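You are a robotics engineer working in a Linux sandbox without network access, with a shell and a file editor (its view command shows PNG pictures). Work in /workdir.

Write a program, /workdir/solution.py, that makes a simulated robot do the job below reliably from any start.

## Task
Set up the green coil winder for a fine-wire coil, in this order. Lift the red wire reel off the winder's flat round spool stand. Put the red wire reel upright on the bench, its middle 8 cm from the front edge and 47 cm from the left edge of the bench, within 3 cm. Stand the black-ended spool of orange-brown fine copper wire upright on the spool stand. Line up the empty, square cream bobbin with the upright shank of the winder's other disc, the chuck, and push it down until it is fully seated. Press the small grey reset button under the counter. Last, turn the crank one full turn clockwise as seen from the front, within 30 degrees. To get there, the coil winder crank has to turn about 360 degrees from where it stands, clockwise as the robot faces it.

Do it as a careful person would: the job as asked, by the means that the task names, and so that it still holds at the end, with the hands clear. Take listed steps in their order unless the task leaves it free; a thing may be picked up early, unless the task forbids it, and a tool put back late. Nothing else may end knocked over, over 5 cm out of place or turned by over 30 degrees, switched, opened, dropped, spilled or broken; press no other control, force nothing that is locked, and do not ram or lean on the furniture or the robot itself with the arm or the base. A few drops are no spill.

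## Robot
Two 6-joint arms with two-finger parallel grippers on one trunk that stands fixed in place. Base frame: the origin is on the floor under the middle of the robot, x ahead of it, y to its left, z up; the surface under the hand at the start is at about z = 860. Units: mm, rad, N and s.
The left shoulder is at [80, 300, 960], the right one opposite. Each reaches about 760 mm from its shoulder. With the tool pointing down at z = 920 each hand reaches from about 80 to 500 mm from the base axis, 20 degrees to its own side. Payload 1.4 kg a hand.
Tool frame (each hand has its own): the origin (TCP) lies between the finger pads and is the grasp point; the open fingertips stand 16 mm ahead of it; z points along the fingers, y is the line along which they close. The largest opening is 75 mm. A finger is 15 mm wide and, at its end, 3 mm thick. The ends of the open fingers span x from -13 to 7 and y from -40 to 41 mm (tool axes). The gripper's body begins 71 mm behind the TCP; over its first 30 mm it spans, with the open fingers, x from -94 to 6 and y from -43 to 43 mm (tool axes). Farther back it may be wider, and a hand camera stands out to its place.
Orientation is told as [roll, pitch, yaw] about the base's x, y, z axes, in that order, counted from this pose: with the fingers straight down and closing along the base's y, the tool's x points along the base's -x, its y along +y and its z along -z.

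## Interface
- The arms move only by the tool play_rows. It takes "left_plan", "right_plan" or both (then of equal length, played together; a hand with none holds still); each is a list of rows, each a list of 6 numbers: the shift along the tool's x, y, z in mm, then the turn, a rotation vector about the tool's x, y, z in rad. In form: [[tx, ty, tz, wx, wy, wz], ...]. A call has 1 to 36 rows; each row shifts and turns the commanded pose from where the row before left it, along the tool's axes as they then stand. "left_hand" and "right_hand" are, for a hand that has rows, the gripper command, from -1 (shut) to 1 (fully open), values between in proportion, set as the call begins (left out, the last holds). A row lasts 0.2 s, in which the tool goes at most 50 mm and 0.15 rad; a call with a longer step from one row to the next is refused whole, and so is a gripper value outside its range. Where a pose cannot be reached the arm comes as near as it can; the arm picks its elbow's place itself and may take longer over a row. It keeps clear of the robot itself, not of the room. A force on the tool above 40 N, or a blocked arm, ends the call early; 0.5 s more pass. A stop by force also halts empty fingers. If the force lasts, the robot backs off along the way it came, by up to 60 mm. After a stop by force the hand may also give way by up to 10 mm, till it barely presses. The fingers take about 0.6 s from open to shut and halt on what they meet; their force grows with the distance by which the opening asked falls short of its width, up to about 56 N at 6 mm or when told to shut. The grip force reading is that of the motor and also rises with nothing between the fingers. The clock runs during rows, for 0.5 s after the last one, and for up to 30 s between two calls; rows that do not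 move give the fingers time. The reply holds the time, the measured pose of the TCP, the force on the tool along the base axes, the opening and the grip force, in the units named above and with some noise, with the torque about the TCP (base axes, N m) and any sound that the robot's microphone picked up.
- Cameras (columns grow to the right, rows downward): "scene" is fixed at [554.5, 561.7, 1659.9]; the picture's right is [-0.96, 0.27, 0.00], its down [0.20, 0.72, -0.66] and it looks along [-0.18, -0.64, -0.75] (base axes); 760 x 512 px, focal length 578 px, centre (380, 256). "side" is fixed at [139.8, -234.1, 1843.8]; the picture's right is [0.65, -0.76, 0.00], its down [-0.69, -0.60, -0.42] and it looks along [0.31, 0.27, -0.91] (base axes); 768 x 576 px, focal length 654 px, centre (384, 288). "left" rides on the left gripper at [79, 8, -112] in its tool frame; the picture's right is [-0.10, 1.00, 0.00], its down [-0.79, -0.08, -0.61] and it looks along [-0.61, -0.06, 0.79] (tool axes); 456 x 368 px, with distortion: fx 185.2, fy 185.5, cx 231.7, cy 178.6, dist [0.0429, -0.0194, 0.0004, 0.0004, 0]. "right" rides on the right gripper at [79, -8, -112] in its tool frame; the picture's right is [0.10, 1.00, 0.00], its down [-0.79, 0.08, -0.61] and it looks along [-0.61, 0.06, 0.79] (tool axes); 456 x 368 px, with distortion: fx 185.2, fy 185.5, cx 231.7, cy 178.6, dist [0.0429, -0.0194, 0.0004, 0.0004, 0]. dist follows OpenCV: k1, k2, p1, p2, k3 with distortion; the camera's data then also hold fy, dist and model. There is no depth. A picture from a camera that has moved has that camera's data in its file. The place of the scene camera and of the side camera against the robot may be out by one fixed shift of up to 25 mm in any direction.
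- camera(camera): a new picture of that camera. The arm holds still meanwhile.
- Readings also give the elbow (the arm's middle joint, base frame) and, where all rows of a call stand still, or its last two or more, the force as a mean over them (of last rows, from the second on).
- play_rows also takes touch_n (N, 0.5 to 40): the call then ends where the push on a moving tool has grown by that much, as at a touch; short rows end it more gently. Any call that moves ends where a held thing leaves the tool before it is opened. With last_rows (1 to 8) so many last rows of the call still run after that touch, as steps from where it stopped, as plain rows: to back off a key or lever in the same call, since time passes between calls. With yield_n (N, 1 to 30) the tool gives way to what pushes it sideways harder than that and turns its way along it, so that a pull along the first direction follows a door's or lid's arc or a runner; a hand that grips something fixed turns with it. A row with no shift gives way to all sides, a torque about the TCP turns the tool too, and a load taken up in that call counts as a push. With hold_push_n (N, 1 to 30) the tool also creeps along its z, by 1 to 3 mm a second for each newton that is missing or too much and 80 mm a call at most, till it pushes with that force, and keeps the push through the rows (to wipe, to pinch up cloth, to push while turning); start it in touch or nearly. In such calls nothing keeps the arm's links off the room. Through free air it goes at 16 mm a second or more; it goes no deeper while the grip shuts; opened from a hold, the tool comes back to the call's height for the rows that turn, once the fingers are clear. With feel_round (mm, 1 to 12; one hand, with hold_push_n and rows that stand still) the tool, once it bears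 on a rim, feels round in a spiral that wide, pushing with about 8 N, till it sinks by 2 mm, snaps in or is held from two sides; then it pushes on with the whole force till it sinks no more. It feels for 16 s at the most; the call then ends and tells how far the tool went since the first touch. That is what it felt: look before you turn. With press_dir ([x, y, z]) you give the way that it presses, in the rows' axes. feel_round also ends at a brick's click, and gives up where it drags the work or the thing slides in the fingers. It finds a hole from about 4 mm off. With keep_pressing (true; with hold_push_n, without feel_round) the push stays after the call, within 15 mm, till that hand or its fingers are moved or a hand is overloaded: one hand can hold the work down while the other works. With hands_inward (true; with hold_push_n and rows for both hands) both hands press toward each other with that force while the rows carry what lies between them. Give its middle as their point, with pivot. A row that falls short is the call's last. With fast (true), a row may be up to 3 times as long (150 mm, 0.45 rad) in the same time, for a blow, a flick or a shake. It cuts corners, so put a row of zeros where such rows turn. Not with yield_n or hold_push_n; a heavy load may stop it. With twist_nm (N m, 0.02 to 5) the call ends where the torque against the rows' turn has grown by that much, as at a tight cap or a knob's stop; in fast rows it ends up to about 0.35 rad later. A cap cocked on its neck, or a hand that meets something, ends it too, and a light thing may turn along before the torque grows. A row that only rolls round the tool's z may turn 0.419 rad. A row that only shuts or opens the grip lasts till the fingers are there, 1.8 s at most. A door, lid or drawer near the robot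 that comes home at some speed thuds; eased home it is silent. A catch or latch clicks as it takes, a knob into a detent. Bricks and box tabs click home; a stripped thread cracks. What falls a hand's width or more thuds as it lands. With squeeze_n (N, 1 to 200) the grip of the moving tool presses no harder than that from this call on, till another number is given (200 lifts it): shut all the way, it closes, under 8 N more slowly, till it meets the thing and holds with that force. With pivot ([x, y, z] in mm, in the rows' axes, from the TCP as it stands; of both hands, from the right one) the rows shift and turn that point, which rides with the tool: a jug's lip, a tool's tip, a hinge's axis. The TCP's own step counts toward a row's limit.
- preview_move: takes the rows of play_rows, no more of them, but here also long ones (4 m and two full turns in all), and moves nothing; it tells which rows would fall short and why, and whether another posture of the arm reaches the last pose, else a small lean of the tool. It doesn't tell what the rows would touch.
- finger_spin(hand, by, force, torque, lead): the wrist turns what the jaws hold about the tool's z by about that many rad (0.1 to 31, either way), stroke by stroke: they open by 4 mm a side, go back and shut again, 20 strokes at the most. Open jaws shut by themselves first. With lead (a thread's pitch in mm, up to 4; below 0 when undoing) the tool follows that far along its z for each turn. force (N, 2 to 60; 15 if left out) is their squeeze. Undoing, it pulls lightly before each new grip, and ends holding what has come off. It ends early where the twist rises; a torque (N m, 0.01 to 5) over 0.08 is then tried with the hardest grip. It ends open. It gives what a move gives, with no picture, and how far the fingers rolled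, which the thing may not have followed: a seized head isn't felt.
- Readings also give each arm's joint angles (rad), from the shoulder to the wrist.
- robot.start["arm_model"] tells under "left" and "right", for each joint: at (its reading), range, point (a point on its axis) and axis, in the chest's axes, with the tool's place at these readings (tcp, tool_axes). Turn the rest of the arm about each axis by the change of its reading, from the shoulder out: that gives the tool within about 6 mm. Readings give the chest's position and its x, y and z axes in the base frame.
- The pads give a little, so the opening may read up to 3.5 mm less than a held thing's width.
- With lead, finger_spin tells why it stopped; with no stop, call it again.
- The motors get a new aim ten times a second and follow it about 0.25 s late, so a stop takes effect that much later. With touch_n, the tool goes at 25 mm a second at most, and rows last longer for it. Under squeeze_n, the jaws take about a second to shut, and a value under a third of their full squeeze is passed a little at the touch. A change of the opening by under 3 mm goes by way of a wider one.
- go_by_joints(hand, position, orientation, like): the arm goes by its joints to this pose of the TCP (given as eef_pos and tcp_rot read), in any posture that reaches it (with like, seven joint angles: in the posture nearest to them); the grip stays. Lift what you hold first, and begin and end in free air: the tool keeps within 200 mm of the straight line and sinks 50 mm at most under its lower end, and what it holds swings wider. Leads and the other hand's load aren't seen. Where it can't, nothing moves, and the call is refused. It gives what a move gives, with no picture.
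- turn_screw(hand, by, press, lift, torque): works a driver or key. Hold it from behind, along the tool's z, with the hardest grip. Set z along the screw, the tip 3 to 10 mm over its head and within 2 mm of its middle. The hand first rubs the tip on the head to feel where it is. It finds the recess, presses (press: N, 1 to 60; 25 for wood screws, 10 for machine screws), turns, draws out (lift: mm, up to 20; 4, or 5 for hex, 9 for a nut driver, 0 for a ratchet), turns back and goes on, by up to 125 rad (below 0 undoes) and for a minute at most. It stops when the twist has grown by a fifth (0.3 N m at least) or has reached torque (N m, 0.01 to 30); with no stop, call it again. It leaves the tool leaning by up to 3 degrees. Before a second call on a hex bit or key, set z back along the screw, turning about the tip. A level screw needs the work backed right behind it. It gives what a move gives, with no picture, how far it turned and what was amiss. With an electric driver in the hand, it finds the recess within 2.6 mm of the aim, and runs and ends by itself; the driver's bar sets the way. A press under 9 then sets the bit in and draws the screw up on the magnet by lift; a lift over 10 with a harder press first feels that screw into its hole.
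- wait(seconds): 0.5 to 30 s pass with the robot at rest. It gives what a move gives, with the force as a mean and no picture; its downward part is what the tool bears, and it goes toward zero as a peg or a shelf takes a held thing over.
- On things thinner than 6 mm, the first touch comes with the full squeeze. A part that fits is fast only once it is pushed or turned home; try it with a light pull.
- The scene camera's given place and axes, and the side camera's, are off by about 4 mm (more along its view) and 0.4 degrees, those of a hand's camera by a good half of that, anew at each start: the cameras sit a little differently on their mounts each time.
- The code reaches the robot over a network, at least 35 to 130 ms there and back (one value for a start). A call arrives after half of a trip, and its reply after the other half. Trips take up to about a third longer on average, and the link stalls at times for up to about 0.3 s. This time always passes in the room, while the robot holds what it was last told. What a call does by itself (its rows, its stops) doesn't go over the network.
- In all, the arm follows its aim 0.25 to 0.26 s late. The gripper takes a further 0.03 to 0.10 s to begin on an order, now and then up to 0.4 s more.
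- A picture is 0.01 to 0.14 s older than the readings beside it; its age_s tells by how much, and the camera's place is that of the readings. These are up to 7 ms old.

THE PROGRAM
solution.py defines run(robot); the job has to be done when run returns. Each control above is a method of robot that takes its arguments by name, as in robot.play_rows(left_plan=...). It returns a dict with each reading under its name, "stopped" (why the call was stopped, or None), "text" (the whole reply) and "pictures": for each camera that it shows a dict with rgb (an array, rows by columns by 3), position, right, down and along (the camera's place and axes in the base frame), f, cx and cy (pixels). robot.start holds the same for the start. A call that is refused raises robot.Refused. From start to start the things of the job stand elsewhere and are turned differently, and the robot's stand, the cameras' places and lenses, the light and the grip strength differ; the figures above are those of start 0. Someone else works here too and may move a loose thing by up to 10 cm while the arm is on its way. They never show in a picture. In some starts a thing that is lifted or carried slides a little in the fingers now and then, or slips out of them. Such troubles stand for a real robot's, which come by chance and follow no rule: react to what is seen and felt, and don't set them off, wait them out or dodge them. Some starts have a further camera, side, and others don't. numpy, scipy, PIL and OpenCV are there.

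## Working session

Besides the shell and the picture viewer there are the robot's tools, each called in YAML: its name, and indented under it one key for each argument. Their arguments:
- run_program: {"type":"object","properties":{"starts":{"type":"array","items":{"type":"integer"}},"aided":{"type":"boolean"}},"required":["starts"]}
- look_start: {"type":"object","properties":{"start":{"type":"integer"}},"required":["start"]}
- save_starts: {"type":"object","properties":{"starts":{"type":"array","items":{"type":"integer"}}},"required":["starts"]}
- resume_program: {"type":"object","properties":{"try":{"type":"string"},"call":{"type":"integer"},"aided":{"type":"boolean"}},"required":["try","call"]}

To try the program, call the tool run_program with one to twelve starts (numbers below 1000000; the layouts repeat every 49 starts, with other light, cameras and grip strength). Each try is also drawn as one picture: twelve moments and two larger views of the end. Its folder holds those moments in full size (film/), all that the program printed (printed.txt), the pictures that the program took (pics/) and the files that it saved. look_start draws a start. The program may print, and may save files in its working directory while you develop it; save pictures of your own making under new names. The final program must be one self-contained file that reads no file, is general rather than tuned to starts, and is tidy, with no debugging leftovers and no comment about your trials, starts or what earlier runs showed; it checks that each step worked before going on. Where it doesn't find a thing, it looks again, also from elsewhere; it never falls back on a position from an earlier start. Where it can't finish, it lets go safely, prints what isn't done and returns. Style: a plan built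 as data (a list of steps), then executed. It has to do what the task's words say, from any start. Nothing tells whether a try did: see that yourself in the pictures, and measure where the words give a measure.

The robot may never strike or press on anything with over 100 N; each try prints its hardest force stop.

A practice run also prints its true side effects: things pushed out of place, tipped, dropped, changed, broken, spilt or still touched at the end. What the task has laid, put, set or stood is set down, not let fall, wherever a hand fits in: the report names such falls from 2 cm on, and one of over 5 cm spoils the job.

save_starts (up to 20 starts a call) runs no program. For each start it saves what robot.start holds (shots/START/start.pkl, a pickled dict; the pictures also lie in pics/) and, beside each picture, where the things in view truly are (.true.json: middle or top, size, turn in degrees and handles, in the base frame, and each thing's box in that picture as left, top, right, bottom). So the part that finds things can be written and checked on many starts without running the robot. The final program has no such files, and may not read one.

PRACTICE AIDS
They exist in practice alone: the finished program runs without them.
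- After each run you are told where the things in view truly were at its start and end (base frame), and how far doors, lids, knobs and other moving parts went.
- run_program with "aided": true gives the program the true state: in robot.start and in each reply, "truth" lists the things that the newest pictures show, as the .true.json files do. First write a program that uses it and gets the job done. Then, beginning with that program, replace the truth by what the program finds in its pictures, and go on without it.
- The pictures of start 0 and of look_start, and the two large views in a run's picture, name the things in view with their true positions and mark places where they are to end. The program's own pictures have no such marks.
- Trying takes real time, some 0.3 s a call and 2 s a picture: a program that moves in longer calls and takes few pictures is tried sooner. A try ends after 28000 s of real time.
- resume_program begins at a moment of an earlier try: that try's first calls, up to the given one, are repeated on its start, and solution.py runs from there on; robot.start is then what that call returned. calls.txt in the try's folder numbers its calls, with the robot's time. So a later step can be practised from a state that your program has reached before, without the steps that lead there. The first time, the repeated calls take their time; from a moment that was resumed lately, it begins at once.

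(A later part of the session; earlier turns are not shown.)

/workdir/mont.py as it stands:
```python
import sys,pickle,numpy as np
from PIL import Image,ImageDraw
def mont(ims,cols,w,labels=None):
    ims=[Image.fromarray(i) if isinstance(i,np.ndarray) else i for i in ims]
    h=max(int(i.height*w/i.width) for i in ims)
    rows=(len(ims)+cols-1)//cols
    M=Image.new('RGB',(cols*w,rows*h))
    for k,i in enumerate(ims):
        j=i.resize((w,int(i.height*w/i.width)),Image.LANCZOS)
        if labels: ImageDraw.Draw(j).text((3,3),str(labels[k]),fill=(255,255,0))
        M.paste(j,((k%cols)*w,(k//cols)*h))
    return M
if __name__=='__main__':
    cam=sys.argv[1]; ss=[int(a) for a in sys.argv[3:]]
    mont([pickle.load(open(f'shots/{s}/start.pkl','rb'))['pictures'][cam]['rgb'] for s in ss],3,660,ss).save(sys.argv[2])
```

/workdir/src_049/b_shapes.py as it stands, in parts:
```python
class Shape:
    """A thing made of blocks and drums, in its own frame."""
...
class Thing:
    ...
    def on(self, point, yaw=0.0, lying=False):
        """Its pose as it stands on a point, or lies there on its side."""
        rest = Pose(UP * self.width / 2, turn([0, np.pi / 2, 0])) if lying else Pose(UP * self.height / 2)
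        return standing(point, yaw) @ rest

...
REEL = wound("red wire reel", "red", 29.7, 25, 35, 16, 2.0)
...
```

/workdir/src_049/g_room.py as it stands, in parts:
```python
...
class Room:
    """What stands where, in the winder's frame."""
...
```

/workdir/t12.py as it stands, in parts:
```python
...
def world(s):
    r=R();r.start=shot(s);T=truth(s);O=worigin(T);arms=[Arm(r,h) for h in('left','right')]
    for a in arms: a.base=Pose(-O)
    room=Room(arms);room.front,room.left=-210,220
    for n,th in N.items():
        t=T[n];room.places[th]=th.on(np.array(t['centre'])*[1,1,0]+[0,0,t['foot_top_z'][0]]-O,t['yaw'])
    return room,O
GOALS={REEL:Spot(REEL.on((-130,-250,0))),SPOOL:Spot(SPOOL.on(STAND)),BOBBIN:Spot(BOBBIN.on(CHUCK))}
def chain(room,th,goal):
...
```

run_program:
  starts: [288,289,290,291,292,293,294,295,296,297,298,299]

```text
start 288: the program ran to its end; ended at 268 s after 141 calls; force stops 0; side effects: none; picture: runs/050_start288/film.png
truly, at the start (base frame, mm): insulated wire reel middle [596.0, -55.0, 1001.0], turned 133.0 degrees; fine copper wire spool middle [440.0, 111.0, 885.0], turned -40.0 degrees; winder spool stand top [610.0, -55.0, 984.0], turned -90.0 degrees; coil bobbin middle [697.0, 254.0, 882.0], turned -34.0 degrees; winder chuck top [590.0, 80.0, 987.0], turned -90.0 degrees; coil winder reset button middle [507.0, 85.0, 898.0], slid to -0.0 (shut 0.0, open 3.0); coil winder crank middle [475.0, -40.0, 899.0], turned to -0.0 degrees (shut 0.0, open 360.0); new field coil middle [512.0, -370.0, 876.0], turned -90.0 degrees; winding bench left drawer middle [584.0, -200.0, 743.0], slid to 0.0 (shut 0.0, open 386.0); varnish brush middle [612.0, -480.0, 867.0], turned -170.0 degrees; varnish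 tin middle [672.0, -370.0, 890.0], turned -90.0 degrees; coil winder spindle middle [590.0, 80.0, 986.0], turned to 0.0 degrees (shut 0.0, open 360.0)
truly, at the end (base frame, mm): insulated wire reel middle [460.0, -169.0, 877.0], turned 142.0 degrees; fine copper wire spool middle [610.0, -56.0, 1009.0], turned -48.0 degrees; winder spool stand top [610.0, -55.0, 984.0], turned -90.0 degrees; coil bobbin middle [591.0, 79.0, 1009.0], turned 5.0 degrees; winder chuck top [590.0, 80.0, 987.0], turned -84.0 degrees; coil winder reset button middle [507.0, 85.0, 898.0], slid to -0.0 (shut 0.0, open 3.0); coil winder crank middle [475.0, -40.0, 899.0], turned to 360.8 degrees (shut 0.0, open 360.0); new field coil middle [512.0, -370.0, 876.0], turned -90.0 degrees; varnish brush middle [612.0, -480.0, 867.0], turned -170.0 degrees; coil winder spindle middle [590.0, 80.0, 986.0], turned to 2886.2 degrees (shut 0.0, open 360.0); varnish tin middle [672.0, -370.0, 890.0], turned -90.0 degrees
truly, parts that move: coil winder reset button slides from 0 (shut) to 3 (open) mm: -0 at the start, -0 to 3 on the way, -0 at the end; coil winder crank turns from 0 (shut) to 360 (open) degrees: -0 at the start, -0 to 360.8 on the way, 360.8 at the end; winding bench left drawer slides from 0 (shut) to 386 (open) mm: 0 at the start, 0 to 0 on the way, 0 at the end; coil winder spindle turns from 0 (shut) to 360 (open) degrees: 0 at the start, -0.2 to 2886.3 on the way, 2886.2 at the end
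The winder is set up.

start 289: the program ran to its end; ended at 297 s after 151 calls; force stops 0; side effects: none; picture: runs/050_start289/film.png
truly, at the start (base frame, mm): insulated wire reel middle [565.0, -153.0, 1001.0], turned -151.0 degrees; fine copper wire spool middle [429.0, 162.0, 885.0], turned 0.0 degrees; winder spool stand top [610.0, -155.0, 984.0], turned -90.0 degrees; coil bobbin middle [522.0, 117.0, 882.0], turned 168.0 degrees; winder chuck top [590.0, -20.0, 987.0], turned -90.0 degrees; coil winder reset button middle [507.0, -15.0, 898.0], slid to -0.0 (shut 0.0, open 3.0); coil winder crank middle [475.0, -140.0, 899.0], turned to -0.0 degrees (shut 0.0, open 360.0); new field coil middle [521.0, -470.0, 876.0], turned -90.0 degrees; winding bench left drawer middle [584.0, -300.0, 743.0], slid to 0.0 (shut 0.0, open 386.0); varnish tin middle [681.0, -470.0, 890.0], turned -90.0 degrees; varnish brush middle [621.0, -580.0, 867.0], turned -170.0 degrees; coil winder spindle middle [590.0, -20.0, 986.0], turned to 0.0 degrees (shut 0.0, open 360.0)
truly, at the end (base frame, mm): insulated wire reel middle [459.0, -270.0, 877.0], turned 157.0 degrees; fine copper wire spool middle [606.0, -156.0, 1009.0], turned -11.0 degrees; winder spool stand top [610.0, -155.0, 984.0], turned -90.0 degrees; coil bobbin middle [592.0, -18.0, 1009.0], turned -176.0 degrees; winder chuck top [590.0, -20.0, 987.0], turned -85.0 degrees; coil winder reset button middle [507.0, -15.0, 898.0], slid to -0.0 (shut 0.0, open 3.0); coil winder crank middle [475.0, -140.0, 899.0], turned to 360.6 degrees (shut 0.0, open 360.0); new field coil middle [521.0, -470.0, 876.0], turned -90.0 degrees; winding bench left drawer middle [584.0, -300.0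, 743.0], slid to 0.0 (shut 0.0, open 386.0); coil winder spindle middle [590.0, -20.0, 986.0], turned to 2885.1 degrees (shut 0.0, open 360.0)
truly, parts that move: coil winder reset button slides from 0 (shut) to 3 (open) mm: -0 at the start, -0 to 3 on the way, -0 at the end; coil winder crank turns from 0 (shut) to 360 (open) degrees: -0 at the start, -0 to 360.6 on the way, 360.6 at the end; winding bench left drawer slides from 0 (shut) to 386 (open) mm: 0 at the start, 0 to 0 on the way, 0 at the end; coil winder spindle turns from 0 (shut) to 360 (open) degrees: 0 at the start, -0.1 to 2885.1 on the way, 2885.1 at the end; blue component cabinet motors six volt drawer slides from 0 (shut) to 125 (open) mm: -0 at the start, -0 to -0 on the way, -0 at the end; blue component cabinet valves drawer slides from 0 (shut) to 125 (open) mm: -0 at the start, -0 to -0 on the way, -0 at the end; blue component cabinet tuners drawer slides from 0 (shut) to 125 (open) mm: 0 at the start, 0 to 0 on the way, 0 at the end
The winder is set up.

start 290: the program ran to its end; ended at 259 s after 147 calls; force stops 0; side effects: none; picture: runs/050_start290/film.png
truly, at the start (base frame, mm): insulated wire reel middle [637.0, -53.0, 1001.0], turned -136.0 degrees; fine copper wire spool middle [411.0, 75.0, 885.0], turned -116.0 degrees; winder spool stand top [610.0, -55.0, 984.0], turned -90.0 degrees; coil bobbin middle [418.0, 256.0, 882.0], turned -27.0 degrees; winder chuck top [590.0, 80.0, 987.0], turned -90.0 degrees; coil winder reset button middle [507.0, 85.0, 898.0], slid to -0.0 (shut 0.0, open 3.0); coil winder crank middle [475.0, -40.0, 899.0], turned to -0.0 degrees (shut 0.0, open 360.0); new field coil middle [453.0, -370.0, 876.0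], turned -90.0 degrees; varnish brush middle [553.0, -480.0, 867.0], turned -170.0 degrees; varnish tin middle [613.0, -370.0, 890.0], turned -90.0 degrees; winding bench left drawer middle [584.0, -200.0, 743.0], slid to 0.0 (shut 0.0, open 386.0); coil winder spindle middle [590.0, 80.0, 986.0], turned to 0.0 degrees (shut 0.0, open 360.0)
truly, at the end (base frame, mm): insulated wire reel middle [455.0, -166.0, 877.0], turned -173.0 degrees; fine copper wire spool middle [607.0, -56.0, 1009.0], turned -123.0 degrees; winder spool stand top [610.0, -55.0, 984.0], turned -90.0 degrees; coil bobbin middle [592.0, 79.0, 1009.0], turned 18.0 degrees; winder chuck top [590.0, 80.0, 987.0], turned -73.0 degrees; coil winder reset button middle [507.0, 85.0, 898.0], slid to -0.0 (shut 0.0, open 3.0); coil winder crank middle [475.0, -39.0, 899.0], turned to 362.1 degrees (shut 0.0, open 360.0); new field coil middle [453.0, -370.0, 876.0], turned -90.0 degrees; varnish brush middle [553.0, -480.0, 867.0], turned -170.0 degrees; varnish tin middle [613.0, -370.0, 890.0], turned -90.0 degrees; coil winder spindle middle [590.0, 80.0, 986.0], turned to 2896.7 degrees (shut 0.0, open 360.0)
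truly, parts that move: coil winder reset button slides from 0 (shut) to 3 (open) mm: -0 at the start, -0 to 3 on the way, -0 at the end; coil winder crank turns from 0 (shut) to 360 (open) degrees: -0 at the start, -0.1 to 362.1 on the way, 362.1 at the end; winding bench left drawer slides from 0 (shut) to 386 (open) mm: 0 at the start, 0 to 0 on the way, 0 at the end; coil winder spindle turns from 0 (shut) to 360 (open) degrees: 0 at the start, -1 to 2896.7 on the way, 2896.7 at the end
The winder is set up.

start 291: the program ran to its end; ended at 341 s after 180 calls; force stops 0; side effects: none; picture: runs/050_start291/film.png
truly, at the start (base frame, mm): insulated wire reel middle [628.0, -102.0, 1001.0], turned -81.0 degrees; fine copper wire spool middle [435.0, 165.0, 885.0], turned -59.0 degrees; winder spool stand top [610.0, -105.0, 984.0], turned -90.0 degrees; coil bobbin middle [704.0, 160.0, 882.0], turned -37.0 degrees; winder chuck top [590.0, 30.0, 987.0], turned -90.0 degrees; coil winder reset button middle [507.0, 35.0, 898.0], slid to -0.0 (shut 0.0, open 3.0); coil winder crank middle [475.0, -90.0, 899.0], turned to -0.0 degrees (shut 0.0, open 360.0); new field coil middle [536.0, -420.0, 876.0], turned -90.0 degrees; winding bench left drawer middle [584.0, -250.0, 743.0], slid to 0.0 (shut 0.0, open 386.0); varnish tin middle [696.0, -420.0, 890.0], turned -90.0 degrees; varnish brush middle [636.0, -530.0, 867.0], turned -170.0 degrees; coil winder spindle middle [590.0, 30.0, 986.0], turned to 0.0 degrees (shut 0.0, open 360.0)
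truly, at the end (base frame, mm): insulated wire reel middle [463.0, -217.0, 877.0], turned -127.0 degrees; winding bench top [710.0, -750.0, 860.0], turned -90.0 degrees; fine copper wire spool middle [608.0, -105.0, 1009.0], turned -30.0 degrees; winder spool stand top [610.0, -105.0, 984.0], turned -90.0 degrees; coil bobbin middle [591.0, 29.0, 1009.0], turned 2.0 degrees; winder chuck top [590.0, 30.0, 987.0], turned -90.0 degrees; coil winder reset button middle [507.0, 35.0, 898.0], slid to -0.0 (shut 0.0, open 3.0); coil winder crank middle [475.0, -90.0, 899.0], turned to 360.0 degrees (shut 0.0, open 360.0); new field coil middle [536.0, -420.0, 876.0], turned -90.0 degrees; winding bench left drawer middle [584.0, -250.0, 743.0], slid to 0.0 (shut 0.0, open 386.0); varnish brush middle [636.0, -530.0, 867.0], turned -170.0 degrees; coil winder spindle middle [590.0, 30.0, 986.0], turned to 2880.3 degrees (shut 0.0, open 360.0)
truly, parts that move: coil winder reset button slides from 0 (shut) to 3 (open) mm: -0 at the start, -0 to 3 on the way, -0 at the end; coil winder crank turns from 0 (shut) to 360 (open) degrees: -0 at the start, -0.2 to 360 on the way, 360 at the end; winding bench left drawer slides from 0 (shut) to 386 (open) mm: 0 at the start, 0 to 0 on the way, 0 at the end; coil winder spindle turns from 0 (shut) to 360 (open) degrees: 0 at the start, -1.6 to 2880.3 on the way, 2880.3 at the end
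Trouble: the right arm was stopped: stopped in row 11 (right hand): the held thing left the tool; the commanded pose is now the measured one.
The winder is set up.

start 292: the program ran to its end; ended at 325 s after 156 calls; force stops 0; side effects: none; picture: runs/050_start292/film.png
truly, at the start (base frame, mm): insulated wire reel middle [607.0, -65.0, 1001.0], turned 16.0 degrees; fine copper wire spool middle [445.0, 257.0, 885.0], turned -160.0 degrees; winder spool stand top [610.0, -55.0, 984.0], turned -90.0 degrees; coil bobbin middle [704.0, 209.0, 882.0], turned 10.0 degrees; winder chuck top [590.0, 80.0, 987.0], turned -90.0 degrees; coil winder reset button middle [507.0, 85.0, 898.0], slid to -0.0 (shut 0.0, open 3.0); coil winder crank middle [475.0, -40.0, 899.0], turned to -0.0 degrees (shut 0.0, open 360.0); new field coil middle [523.0, -370.0, 876.0], turned -90.0 degrees; winding bench left drawer middle [584.0, -200.0, 743.0], slid to 0.0 (shut 0.0, open 386.0); varnish brush middle [623.0, -480.0, 867.0], turned -170.0 degrees; varnish tin middle [683.0, -370.0, 890.0], turned -90.0 degrees; coil winder spindle middle [590.0, 80.0, 986.0], turned to 0.0 degrees (shut 0.0, open 360.0)
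truly, at the end (base frame, mm): insulated wire reel middle [461.0, -168.0, 877.0], turned 16.0 degrees; fine copper wire spool middle [610.0, -55.0, 1009.0], turned 170.0 degrees; winder spool stand top [610.0, -55.0, 984.0], turned -90.0 degrees; coil bobbin middle [589.0, 78.0, 1009.0], turned 117.0 degrees; winder chuck top [590.0, 80.0, 987.0], turned -64.0 degrees; coil winder reset button middle [507.0, 85.0, 898.0], slid to -0.0 (shut 0.0, open 3.0); coil winder crank middle [475.0, -38.0, 899.0], turned to 363.2 degrees (shut 0.0, open 360.0); new field coil middle [523.0, -370.0, 876.0], turned -90.0 degrees; coil winder spindle middle [590.0, 80.0, 986.0], turned to 2906.0 degrees (shut 0.0, open 360.0); varnish brush middle [623.0, -480.0, 867.0], turned -170.0 degrees; varnish tin middle [683.0, -370.0, 890.0], turned -90.0 degrees
truly, parts that move: coil winder reset button slides from 0 (shut) to 3 (open) mm: -0 at the start, -0 to 3 on the way, -0 at the end; coil winder crank turns from 0 (shut) to 360 (open) degrees: -0 at the start, -0 to 363.2 on the way, 363.2 at the end; winding bench left drawer slides from 0 (shut) to 386 (open) mm: 0 at the start, 0 to 0 on the way, 0 at the end; coil winder spindle turns from 0 (shut) to 360 (open) degrees: 0 at the start, -0.2 to 2906 on the way, 2906 at the end
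The winder is set up.

start 293: the program ran to its end; ended at 334 s after 161 calls; force stops 0; side effects: none; picture: runs/050_start293/film.png
truly, at the start (base frame, mm): insulated wire reel middle [598.0, -56.0, 1001.0], turned 44.0 degrees; fine copper wire spool middle [426.0, 230.0, 885.0], turned -154.0 degrees; winder spool stand top [610.0, -55.0, 984.0], turned -90.0 degrees; coil bobbin middle [593.0, 238.0, 882.0], turned -3.0 degrees; winder chuck top [590.0, 80.0, 987.0], turned -90.0 degrees; coil winder reset button middle [507.0, 85.0, 898.0], slid to -0.0 (shut 0.0, open 3.0); coil winder crank middle [475.0, -40.0, 899.0], turned to -0.0 degrees (shut 0.0, open 360.0); new field coil middle [490.0, -331.0, 876.0], turned -90.0 degrees; varnish brush middle [590.0, -441.0, 867.0], turned -170.0 degrees; varnish tin middle [650.0, -331.0, 890.0], turned -90.0 degrees; winding bench left drawer middle [584.0, -200.0, 743.0], slid to 0.0 (shut 0.0, open 386.0); coil winder spindle middle [590.0, 80.0, 986.0], turned to 0.0 degrees (shut 0.0, open 360.0)
truly, at the end (base frame, mm): insulated wire reel middle [463.0, -169.0, 877.0], turned 51.0 degrees; fine copper wire spool middle [609.0, -56.0, 1009.0], turned 177.0 degrees; winder spool stand top [610.0, -55.0, 984.0], turned -90.0 degrees; coil bobbin middle [590.0, 78.0, 1009.0], turned 18.0 degrees; winder chuck top [590.0, 80.0, 987.0], turned -71.0 degrees; coil winder reset button middle [507.0, 85.0, 898.0], slid to -0.0 (shut 0.0, open 3.0); coil winder crank middle [475.0, -39.0, 899.0], turned to 362.3 degrees (shut 0.0, open 360.0); new field coil middle [490.0, -331.0, 876.0], turned -90.0 degrees; varnish brush middle [590.0, -441.0, 867.0], turned -170.0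 degrees; varnish tin middle [650.0, -331.0, 890.0], turned -90.0 degrees; coil winder spindle middle [590.0, 80.0, 986.0], turned to 2898.6 degrees (shut 0.0, open 360.0)
truly, parts that move: coil winder reset button slides from 0 (shut) to 3 (open) mm: -0 at the start, -0 to 3 on the way, -0 at the end; coil winder crank turns from 0 (shut) to 360 (open) degrees: -0 at the start, -0 to 362.3 on the way, 362.3 at the end; winding bench left drawer slides from 0 (shut) to 386 (open) mm: 0 at the start, 0 to 0 on the way, 0 at the end; coil winder spindle turns from 0 (shut) to 360 (open) degrees: 0 at the start, 0 to 2898.6 on the way, 2898.6 at the end
Trouble: the fine wire spool moved as the hand came.
The winder is set up.

start 294: the program ran to its end; ended at 645 s after 275 calls; force stops 0; side effects: none; picture: runs/050_start294/film.png
truly, at the start (base frame, mm): insulated wire reel middle [579.0, -107.0, 1001.0], turned 52.0 degrees; fine copper wire spool middle [438.0, 88.0, 885.0], turned 95.0 degrees; winder spool stand top [610.0, -105.0, 984.0], turned -90.0 degrees; coil bobbin middle [586.0, 211.0, 882.0], turned -95.0 degrees; winder chuck top [590.0, 30.0, 987.0], turned -90.0 degrees; coil winder reset button middle [507.0, 35.0, 898.0], slid to -0.0 (shut 0.0, open 3.0); coil winder crank middle [475.0, -90.0, 899.0], turned to -0.0 degrees (shut 0.0, open 360.0); new field coil middle [532.0, -420.0, 876.0], turned -90.0 degrees; winding bench left drawer middle [584.0, -250.0, 743.0], slid to 0.0 (shut 0.0, open 386.0); varnish tin middle [692.0, -420.0, 890.0], turned -90.0 degrees; varnish brush middle [632.0, -530.0, 867.0], turned -170.0 degrees; coil winder spindle middle [590.0, 30.0, 986.0], turned to 0.0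 degrees (shut 0.0, open 360.0)
truly, at the end (base frame, mm): insulated wire reel middle [456.0, -218.0, 877.0], turned 112.0 degrees; fine copper wire spool middle [609.0, -105.0, 1009.0], turned 90.0 degrees; winder spool stand top [610.0, -105.0, 984.0], turned -90.0 degrees; coil bobbin middle [589.0, 28.0, 1009.0], turned -67.0 degrees; winder chuck top [590.0, 30.0, 987.0], turned -67.0 degrees; coil winder reset button middle [507.0, 35.0, 898.0], slid to -0.0 (shut 0.0, open 3.0); coil winder crank middle [475.0, -88.0, 899.0], turned to 362.9 degrees (shut 0.0, open 360.0); new field coil middle [532.0, -420.0, 876.0], turned -90.0 degrees
truly, parts that move: coil winder reset button slides from 0 (shut) to 3 (open) mm: -0 at the start, -0 to 3 on the way, -0 at the end; coil winder crank turns from 0 (shut) to 360 (open) degrees: -0 at the start, -0 to 362.9 on the way, 362.9 at the end; winding bench left drawer slides from 0 (shut) to 386 (open) mm: 0 at the start, 0 to 0 on the way, 0 at the end; coil winder spindle turns from 0 (shut) to 360 (open) degrees: 0 at the start, 0 to 2903.1 on the way, 2903.1 at the end
Trouble: the right arm was stopped: stopped in row 10 (right hand): the held thing left the tool; the commanded pose is now the measured one.
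Trouble: the left hand has no clear way.
The winder is set up.

start 295: the program ran to its end; ended at 270 s after 145 calls; force stops 0; side effects: none; picture: runs/050_start295/film.png
truly, at the start (base frame, mm): insulated wire reel middle [602.0, -47.0, 1001.0], turned -108.0 degrees; fine copper wire spool middle [438.0, 62.0, 885.0], turned 153.0 degrees; winder spool stand top [610.0, -55.0, 984.0], turned -90.0 degrees; coil bobbin middle [652.0, 213.0, 882.0], turned 87.0 degrees; winder chuck top [590.0, 80.0, 987.0], turned -90.0 degrees; coil winder reset button middle [507.0, 85.0, 898.0], slid to -0.0 (shut 0.0, open 3.0); coil winder crank middle [475.0, -40.0, 899.0], turned to -0.0 degrees (shut 0.0, open 360.0); new field coil middle [457.0, -370.0, 876.0], turned -90.0 degrees; varnish tin middle [617.0, -370.0, 890.0], turned -90.0 degrees; varnish brush middle [557.0, -480.0, 867.0], turned -170.0 degrees; winding bench left drawer middle [584.0, -200.0, 743.0], slid to 0.0 (shut 0.0, open 386.0); coil winder spindle middle [590.0, 80.0, 986.0], turned to 0.0 degrees (shut 0.0, open 360.0)
truly, at the end (base frame, mm): insulated wire reel middle [457.0, -170.0, 877.0], turned -101.0 degrees; fine copper wire spool middle [609.0, -56.0, 1009.0], turned 146.0 degrees; winder spool stand top [610.0, -55.0, 984.0], turned -90.0 degrees; coil bobbin middle [590.0, 79.0, 1009.0], turned 104.0 degrees; winder chuck top [590.0, 80.0, 987.0], turned -75.0 degrees; coil winder reset button middle [507.0, 85.0, 898.0], slid to -0.0 (shut 0.0, open 3.0); coil winder crank middle [475.0, -39.0, 899.0], turned to 361.8 degrees (shut 0.0, open 360.0); new field coil middle [457.0, -370.0, 876.0], turned -90.0 degrees; varnish brush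 middle [557.0, -480.0, 867.0], turned -170.0 degrees; varnish tin middle [617.0, -370.0, 890.0], turned -90.0 degrees; coil winder spindle middle [590.0, 80.0, 986.0], turned to 2894.5 degrees (shut 0.0, open 360.0)
truly, parts that move: coil winder reset button slides from 0 (shut) to 3 (open) mm: -0 at the start, -0 to 3 on the way, -0 at the end; coil winder crank turns from 0 (shut) to 360 (open) degrees: -0 at the start, -0 to 361.8 on the way, 361.8 at the end; winding bench left drawer slides from 0 (shut) to 386 (open) mm: 0 at the start, 0 to 0 on the way, 0 at the end; coil winder spindle turns from 0 (shut) to 360 (open) degrees: 0 at the start, 0 to 2894.5 on the way, 2894.5 at the end
The winder is set up.

start 296: the program ran to its end; ended at 269 s after 143 calls; force stops 0; side effects: none; picture: runs/050_start296/film.png
truly, at the start (base frame, mm): insulated wire reel middle [594.0, -61.0, 1001.0], turned -90.0 degrees; fine copper wire spool middle [432.0, 162.0, 885.0], turned 62.0 degrees; winder spool stand top [610.0, -55.0, 984.0], turned -90.0 degrees; coil bobbin middle [607.0, 250.0, 882.0], turned 72.0 degrees; winder chuck top [590.0, 80.0, 987.0], turned -90.0 degrees; coil winder reset button middle [507.0, 85.0, 898.0], slid to -0.0 (shut 0.0, open 3.0); coil winder crank middle [475.0, -40.0, 899.0], turned to -0.0 degrees (shut 0.0, open 360.0); new field coil middle [455.0, -370.0, 876.0], turned -90.0 degrees; varnish brush middle [555.0, -480.0, 867.0], turned -170.0 degrees; coil winder spindle middle [590.0, 80.0, 986.0], turned to 0.0 degrees (shut 0.0, open 360.0); varnish tin middle [615.0, -370.0, 890.0], turned -90.0 degrees; winding bench left drawer middle [584.0, -200.0, 743.0], slid to 0.0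 (shut 0.0, open 386.0)
truly, at the end (base frame, mm): insulated wire reel middle [459.0, -169.0, 877.0], turned -83.0 degrees; fine copper wire spool middle [610.0, -57.0, 1009.0], turned 54.0 degrees; winder spool stand top [610.0, -55.0, 984.0], turned -90.0 degrees; coil bobbin middle [592.0, 79.0, 1009.0], turned 104.0 degrees; winder chuck top [590.0, 80.0, 987.0], turned -75.0 degrees; coil winder reset button middle [507.0, 85.0, 898.0], slid to -0.0 (shut 0.0, open 3.0); coil winder crank middle [475.0, -39.0, 899.0], turned to 361.9 degrees (shut 0.0, open 360.0); new field coil middle [455.0, -370.0, 876.0], turned -90.0 degrees; varnish brush middle [555.0, -480.0, 867.0], turned -170.0 degrees; varnish tin middle [615.0, -370.0, 890.0], turned -90.0 degrees; coil winder spindle middle [590.0, 80.0, 986.0], turned to 2895.2 degrees (shut 0.0, open 360.0)
truly, parts that move: coil winder reset button slides from 0 (shut) to 3 (open) mm: -0 at the start, -0 to 3 on the way, -0 at the end; coil winder crank turns from 0 (shut) to 360 (open) degrees: -0 at the start, -0.1 to 361.9 on the way, 361.9 at the end; coil winder spindle turns from 0 (shut) to 360 (open) degrees: 0 at the start, -1.1 to 2895.2 on the way, 2895.2 at the end; winding bench left drawer slides from 0 (shut) to 386 (open) mm: 0 at the start, 0 to 0 on the way, 0 at the end
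The winder is set up.

start 297: the program ran to its end; ended at 333 s after 182 calls; force stops 0; side effects: none; picture: runs/050_start297/film.png
truly, at the start (base frame, mm): insulated wire reel middle [715.0, 296.0, 1001.0], turned -60.0 degrees; winding bench top [860.0, -350.0, 860.0], turned -90.0 degrees; fine copper wire spool middle [598.0, 501.0, 885.0], turned 108.0 degrees; winder spool stand top [760.0, 295.0, 984.0], turned -90.0 degrees; coil bobbin middle [682.0, 560.0, 882.0], turned 2.0 degrees; winder chuck top [740.0, 430.0, 987.0], turned -90.0 degrees; coil winder reset button middle [657.0, 435.0, 898.0], slid to -0.0 (shut 0.0, open 3.0); coil winder crank middle [625.0, 310.0, 899.0], turned to -0.0 degrees (shut 0.0, open 360.0); varnish brush middle [686.0, -130.0, 867.0], turned -170.0 degrees; new field coil middle [586.0, -20.0, 876.0], turned -90.0 degrees; coil winder spindle middle [740.0, 430.0, 986.0], turned to 0.0 degrees (shut 0.0, open 360.0); winding bench left drawer middle [734.0, 150.0, 743.0], slid to 0.0 (shut 0.0, open 386.0); varnish tin middle [746.0, -20.0, 890.0], turned -90.0 degrees
truly, at the end (base frame, mm): insulated wire reel middle [609.0, 181.0, 877.0], turned -90.0 degrees; fine copper wire spool middle [757.0, 294.0, 1009.0], turned 88.0 degrees; winder spool stand top [760.0, 295.0, 984.0], turned -90.0 degrees; coil bobbin middle [741.0, 431.0, 1009.0], turned 17.0 degrees; winder chuck top [740.0, 430.0, 987.0], turned -74.0 degrees; coil winder reset button middle [657.0, 435.0, 898.0], slid to -0.0 (shut 0.0, open 3.0); coil winder crank middle [625.0, 311.0, 899.0], turned to 361.9 degrees (shut 0.0, open 360.0)
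truly, parts that move: coil winder reset button slides from 0 (shut) to 3 (open) mm: -0 at the start, -0 to 3 on the way, -0 at the end; coil winder crank turns from 0 (shut) to 360 (open) degrees: -0 at the start, -0.2 to 361.9 on the way, 361.9 at the end; coil winder spindle turns from 0 (shut) to 360 (open) degrees: 0 at the start, -1.6 to 2895.5 on the way, 2895.5 at the end; winding bench left drawer slides from 0 (shut) to 386 (open) mm: 0 at the start, 0 to 0 on the way, 0 at the end
The winder is set up.

start 298: the program ran to its end; ended at 304 s after 119 calls; force stops 0; side effects: none; picture: runs/050_start298/film.png
truly, at the start (base frame, mm): insulated wire reel middle [607.0, -44.0, 1001.0], turned -76.0 degrees; fine copper wire spool middle [446.0, 185.0, 885.0], turned -71.0 degrees; winder spool stand top [610.0, -55.0, 984.0], turned -90.0 degrees; coil bobbin middle [543.0, 281.0, 882.0], turned 91.0 degrees; winder chuck top [590.0, 80.0, 987.0], turned -90.0 degrees; coil winder reset button middle [507.0, 85.0, 898.0], slid to -0.0 (shut 0.0, open 3.0); coil winder crank middle [475.0, -40.0, 899.0], turned to -0.0 degrees (shut 0.0, open 360.0); new field coil middle [521.0, -370.0, 876.0], turned -90.0 degrees; winding bench left drawer middle [584.0, -200.0, 743.0], slid to 0.0 (shut 0.0, open 386.0); varnish brush middle [621.0, -480.0, 867.0], turned -170.0 degrees; varnish tin middle [681.0, -370.0, 890.0], turned -90.0 degrees; coil winder spindle middle [590.0, 80.0, 986.0], turned to 0.0 degrees (shut 0.0, open 360.0)
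truly, at the end (base frame, mm): insulated wire reel middle [478.0, -252.0, 877.0], turned -72.0 degrees; fine copper wire spool middle [446.0, 185.0, 885.0], turned -71.0 degrees; winder spool stand top [610.0, -55.0, 984.0], turned -90.0 degrees; coil bobbin middle [543.0, 281.0, 882.0], turned 91.0 degrees; winder chuck top [590.0, 80.0, 987.0], turned -90.0 degrees; coil winder reset button middle [507.0, 85.0, 898.0], slid to -0.0 (shut 0.0, open 3.0); coil winder crank middle [475.0, -40.0, 899.0], turned to -0.0 degrees (shut 0.0, open 360.0); new field coil middle [521.0, -370.0, 876.0], turned -90.0 degrees; coil winder spindle middle [590.0, 80.0, 986.0], turned to 0.0 degrees (shut 0.0, open 360.0); varnish brush middle [621.0, -480.0, 867.0], turned -170.0 degrees
truly, parts that move: coil winder reset button slides from 0 (shut) to 3 (open) mm: -0 at the start, -0 to -0 on the way, -0 at the end; coil winder crank turns from 0 (shut) to 360 (open) degrees: -0 at the start, -0 to -0 on the way, -0 at the end; winding bench left drawer slides from 0 (shut) to 386 (open) mm: 0 at the start, 0 to 0 on the way, 0 at the end; coil winder spindle turns from 0 (shut) to 360 (open) degrees: 0 at the start, 0 to 0 on the way, 0 at the end
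Trouble: the right arm was stopped: stopped in row 10 (right hand): the held thing left the tool; the commanded pose is now the measured one.
Trouble: no hand can carry the red wire reel to its place.
Trouble: no hand can carry the red wire reel to its place.
Trouble: no hand can carry the red wire reel to its place.
Trouble: no hand can carry the red wire reel to its place.
Trouble: no hand can carry the red wire reel to its place.
Trouble: no hand can carry the red wire reel to its place.
Trouble: no hand can carry the red wire reel to its place.
Trouble: no hand can carry the red wire reel to its place.
Trouble: no hand can carry the red wire reel to its place.
Not done: put the red wire reel on the bench; stand the fine wire spool on the spool stand; seat the bobbin on the chuck; press the reset button; turn the crank one full turn clockwise; take the hands clear and see that all still holds.

start 299: the program ran to its end; ended at 271 s after 145 calls; force stops 0; side effects: none; picture: runs/050_start299/film.png
truly, at the start (base frame, mm): insulated wire reel middle [613.0, -11.0, 1001.0], turned -76.0 degrees; fine copper wire spool middle [455.0, 145.0, 885.0], turned -89.0 degrees; winder spool stand top [610.0, -5.0, 984.0], turned -90.0 degrees; coil bobbin middle [517.0, 298.0, 882.0], turned 158.0 degrees; winder chuck top [590.0, 130.0, 987.0], turned -90.0 degrees; coil winder reset button middle [507.0, 135.0, 898.0], slid to -0.0 (shut 0.0, open 3.0); coil winder crank middle [475.0, 10.0, 899.0], turned to -0.0 degrees (shut 0.0, open 360.0); new field coil middle [442.0, -320.0, 876.0], turned -90.0 degrees; coil winder spindle middle [590.0, 130.0, 986.0], turned to 0.0 degrees (shut 0.0, open 360.0); varnish tin middle [602.0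, -320.0, 890.0], turned -90.0 degrees; winding bench left drawer middle [584.0, -150.0, 743.0], slid to 0.0 (shut 0.0, open 386.0)
truly, at the end (base frame, mm): insulated wire reel middle [460.0, -121.0, 877.0], turned -61.0 degrees; fine copper wire spool middle [611.0, -3.0, 1009.0], turned -87.0 degrees; winder spool stand top [610.0, -5.0, 984.0], turned -90.0 degrees; coil bobbin middle [592.0, 129.0, 1009.0], turned -168.0 degrees; winder chuck top [590.0, 130.0, 987.0], turned -76.0 degrees; coil winder reset button middle [507.0, 135.0, 898.0], slid to -0.0 (shut 0.0, open 3.0); coil winder crank middle [475.0, 11.0, 899.0], turned to 361.7 degrees (shut 0.0, open 360.0); new field coil middle [442.0, -320.0, 876.0], turned -90.0 degrees; varnish brush middle [542.0, -430.0, 867.0], turned -170.0 degrees; varnish tin middle [602.0, -320.0, 890.0], turned -90.0 degrees; coil winder spindle middle [590.0, 130.0, 986.0], turned to 2893.6 degrees (shut 0.0, open 360.0)
truly, parts that move: coil winder reset button slides from 0 (shut) to 3 (open) mm: -0 at the start, -0 to 3 on the way, -0 at the end; coil winder crank turns from 0 (shut) to 360 (open) degrees: -0 at the start, -0.6 to 361.7 on the way, 361.7 at the end; coil winder spindle turns from 0 (shut) to 360 (open) degrees: 0 at the start, -4.5 to 2893.6 on the way, 2893.6 at the end; winding bench left drawer slides from 0 (shut) to 386 (open) mm: 0 at the start, 0 to 0 on the way, 0 at the end
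The winder is set up.
```

View /workdir/runs/050_start298/film.png

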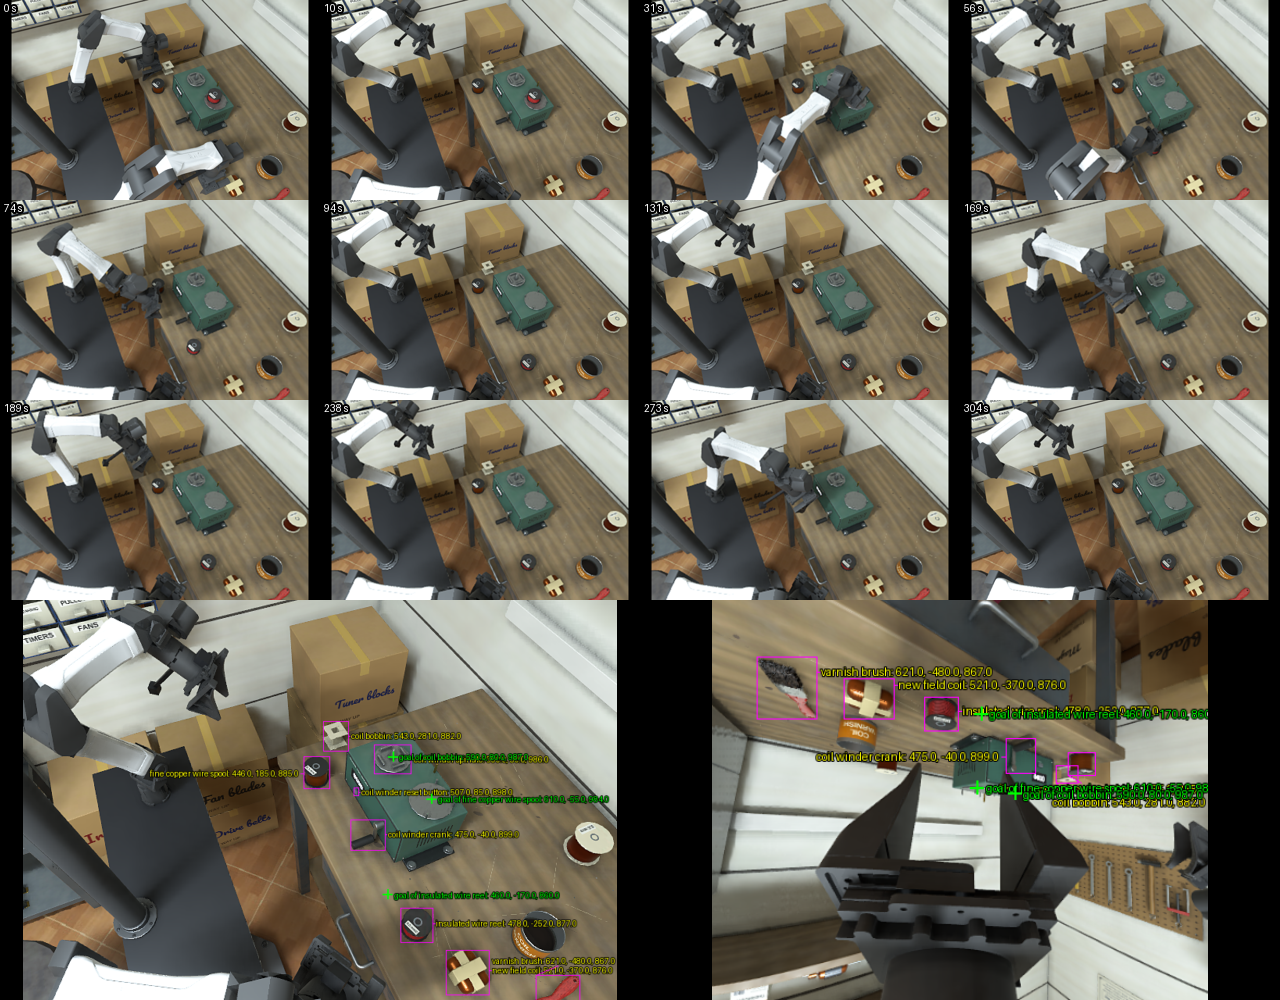

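View /workdir/runs/050_start294/film.png

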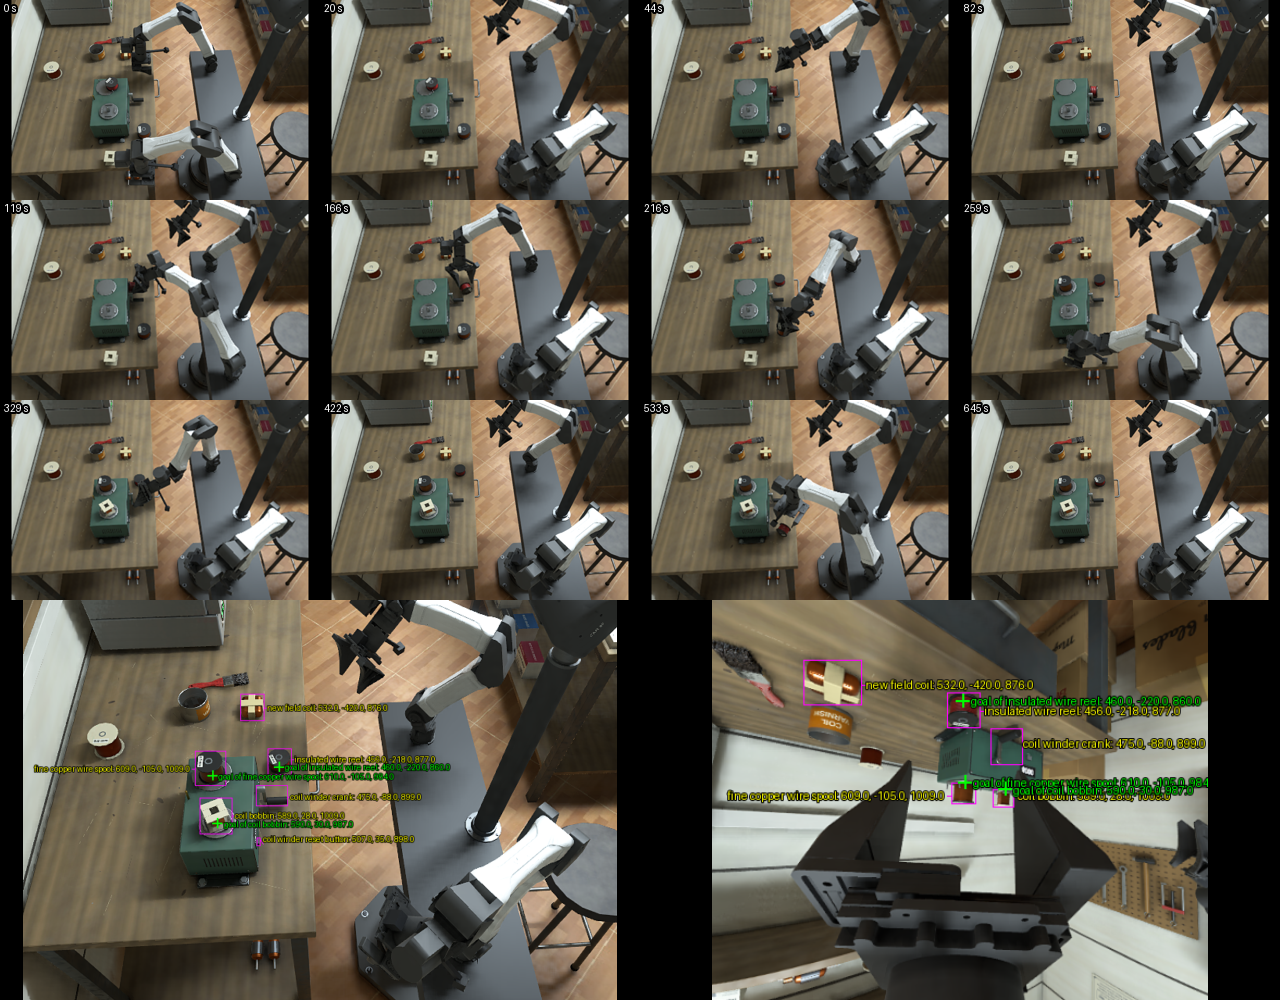

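```bash
cd /workdir && cat t12.py t76.py dev.py ed.py
```

```text
from dev import *
import warnings;warnings.simplefilter('ignore')
N={'insulated wire reel':REEL,'fine copper wire spool':SPOOL,'coil bobbin':BOBBIN}
class R: pass
def aim_of(P):
    h,b,t=Rotation.from_matrix(P.R@DOWN).as_euler('ZXY',degrees=True);return np.r_[P.p,h,-t,b]
def world(s):
    r=R();r.start=shot(s);T=truth(s);O=worigin(T);arms=[Arm(r,h) for h in('left','right')]
    for a in arms: a.base=Pose(-O)
    room=Room(arms);room.front,room.left=-210,220
    for n,th in N.items():
        t=T[n];room.places[th]=th.on(np.array(t['centre'])*[1,1,0]+[0,0,t['foot_top_z'][0]]-O,t['yaw'])
    return room,O
GOALS={REEL:Spot(REEL.on((-130,-250,0))),SPOOL:Spot(SPOOL.on(STAND)),BOBBIN:Spot(BOBBIN.on(CHUCK))}
def chain(room,th,goal):
    line=''
    for k in range(4):
        try: l=choose_leg(room,th,[goal])
        except Trouble as e: line+=' FAIL';break
        a,b=aim_of(l.grasp(room.places[th])),aim_of(Pose(l.goal.pose.p,l.leave)@l.grip.pose.inv)
        line+=f' {l.arm.hand[0]}{l.grip.span:.0f}z{l.grip.pose.inv.p[2]:.0f}c{l.cost:.0f}:{a[3]:.0f}/{a[4]:.0f}';room.places[th]=l.goal.pose
        if l.goal is goal: break
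        line+=f'@{l.goal.pose.p[1]:.0f}'+'L'*(not is_upright(l.goal.pose))
    else: line+=' LOOP'
    room.places[th]=goal.pose
    return line
from t12 import *
room,O=world(29);th=REEL
for x,y in((-119,-175),(-119,-173),(-116,-171),(-119,-169),(-122,-166),(-119,-68)):
    room.places[th]=th.on((x,y,0))@Pose(R=turn([np.pi,0,0]));t=time.time();print(x,y,chain(room,th,GOALS[th]),round(time.time()-t))
import pickle,glob,os,sys,time
for _f in sorted(glob.glob('/workdir/src/*.py')): exec(compile(open(_f).read(),_f,'exec'),globals())
from tab import truth
from mont import mont
np.set_printoptions(precision=2,suppress=True,linewidth=200)
def shot(s): return pickle.load(open(f'/workdir/shots/{s}/start.pkl','rb'))
def worigin(T): return np.array(T['winder chuck']['top'])-[0,0,127]
def dots(im,uv,col=(255,255,0),sc=1,r=1):
    for u in (np.asarray(uv)+.5)*sc-.5:
        if np.isfinite(u).all() and abs(u).max()<1e4: cv2.circle(im,(int(u[0]*16),int(u[1]*16)),int(r*16),col,-1,cv2.LINE_AA,4)
    return im
def big(rgb,sc): return cv2.resize(rgb,None,fx=sc,fy=sc,interpolation=cv2.INTER_CUBIC)
def toolpose(rd,h): return Pose(rd[h+'_eef_pos'],Rotation.from_euler('xyz',rd[h+'_tcp_rot']).as_matrix()@DOWN)
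def sub(p,a,b):
    p='/workdir/'+p;s=open(p).read();assert s.count(a)==1,(p,a,s.count(a));open(p,'w').write(s.replace(a,b))
def between(p,a,b,new):
    """replace from start of a up to (not including) b; b=None -> end"""
    p='/workdir/'+p;s=open(p).read();assert s.count(a)==1,(p,a,s.count(a));i=s.index(a);j=len(s) if b is None else s.index(b,i+1);open(p,'w').write(s[:i]+new+s[j:])
```

```bash
cd /workdir && nproc && ls shots | tr '\n' ' ' && cat > t77.py <<'E'
from t12 import *
room,O=world(4);th=REEL;print(O)
for x,y in((-112,-332),(-112,-315),(-112,-300)):
    room.places[th]=th.on((x,y,0));t=time.time();print(x,y,chain(room,th,GOALS[th]),round(time.time()-t))
old=Room.solids
def solids(self,arm,but=()):
    s=old(self,arm,but);b=s[0][0];s[0]=(Shape(*[p for k,p in enumerate(b.parts) if k!=2]),s[0][1]);return s
Room.solids=solids
room.places[th]=th.on((-112,-332,0));print('without keep-out',chain(room,th,GOALS[th]))
E
python t77.py
```

```text
2
0 1 10 11 12 13 14 15 16 17 18 19 2 20 21 22 23 24 25 26 27 28 29 3 30 31 32 33 34 35 36 37 38 39 4 40 41 42 43 44 45 46 47 48 5 6 7 8 9 [590.  80. 860.]
-112 -332  FAIL 6
-112 -315  r59z6c4:-68/45 1
-112 -300  l59z2c1:-30/63 1
without keep-out  r59z2c1:-0/63
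```

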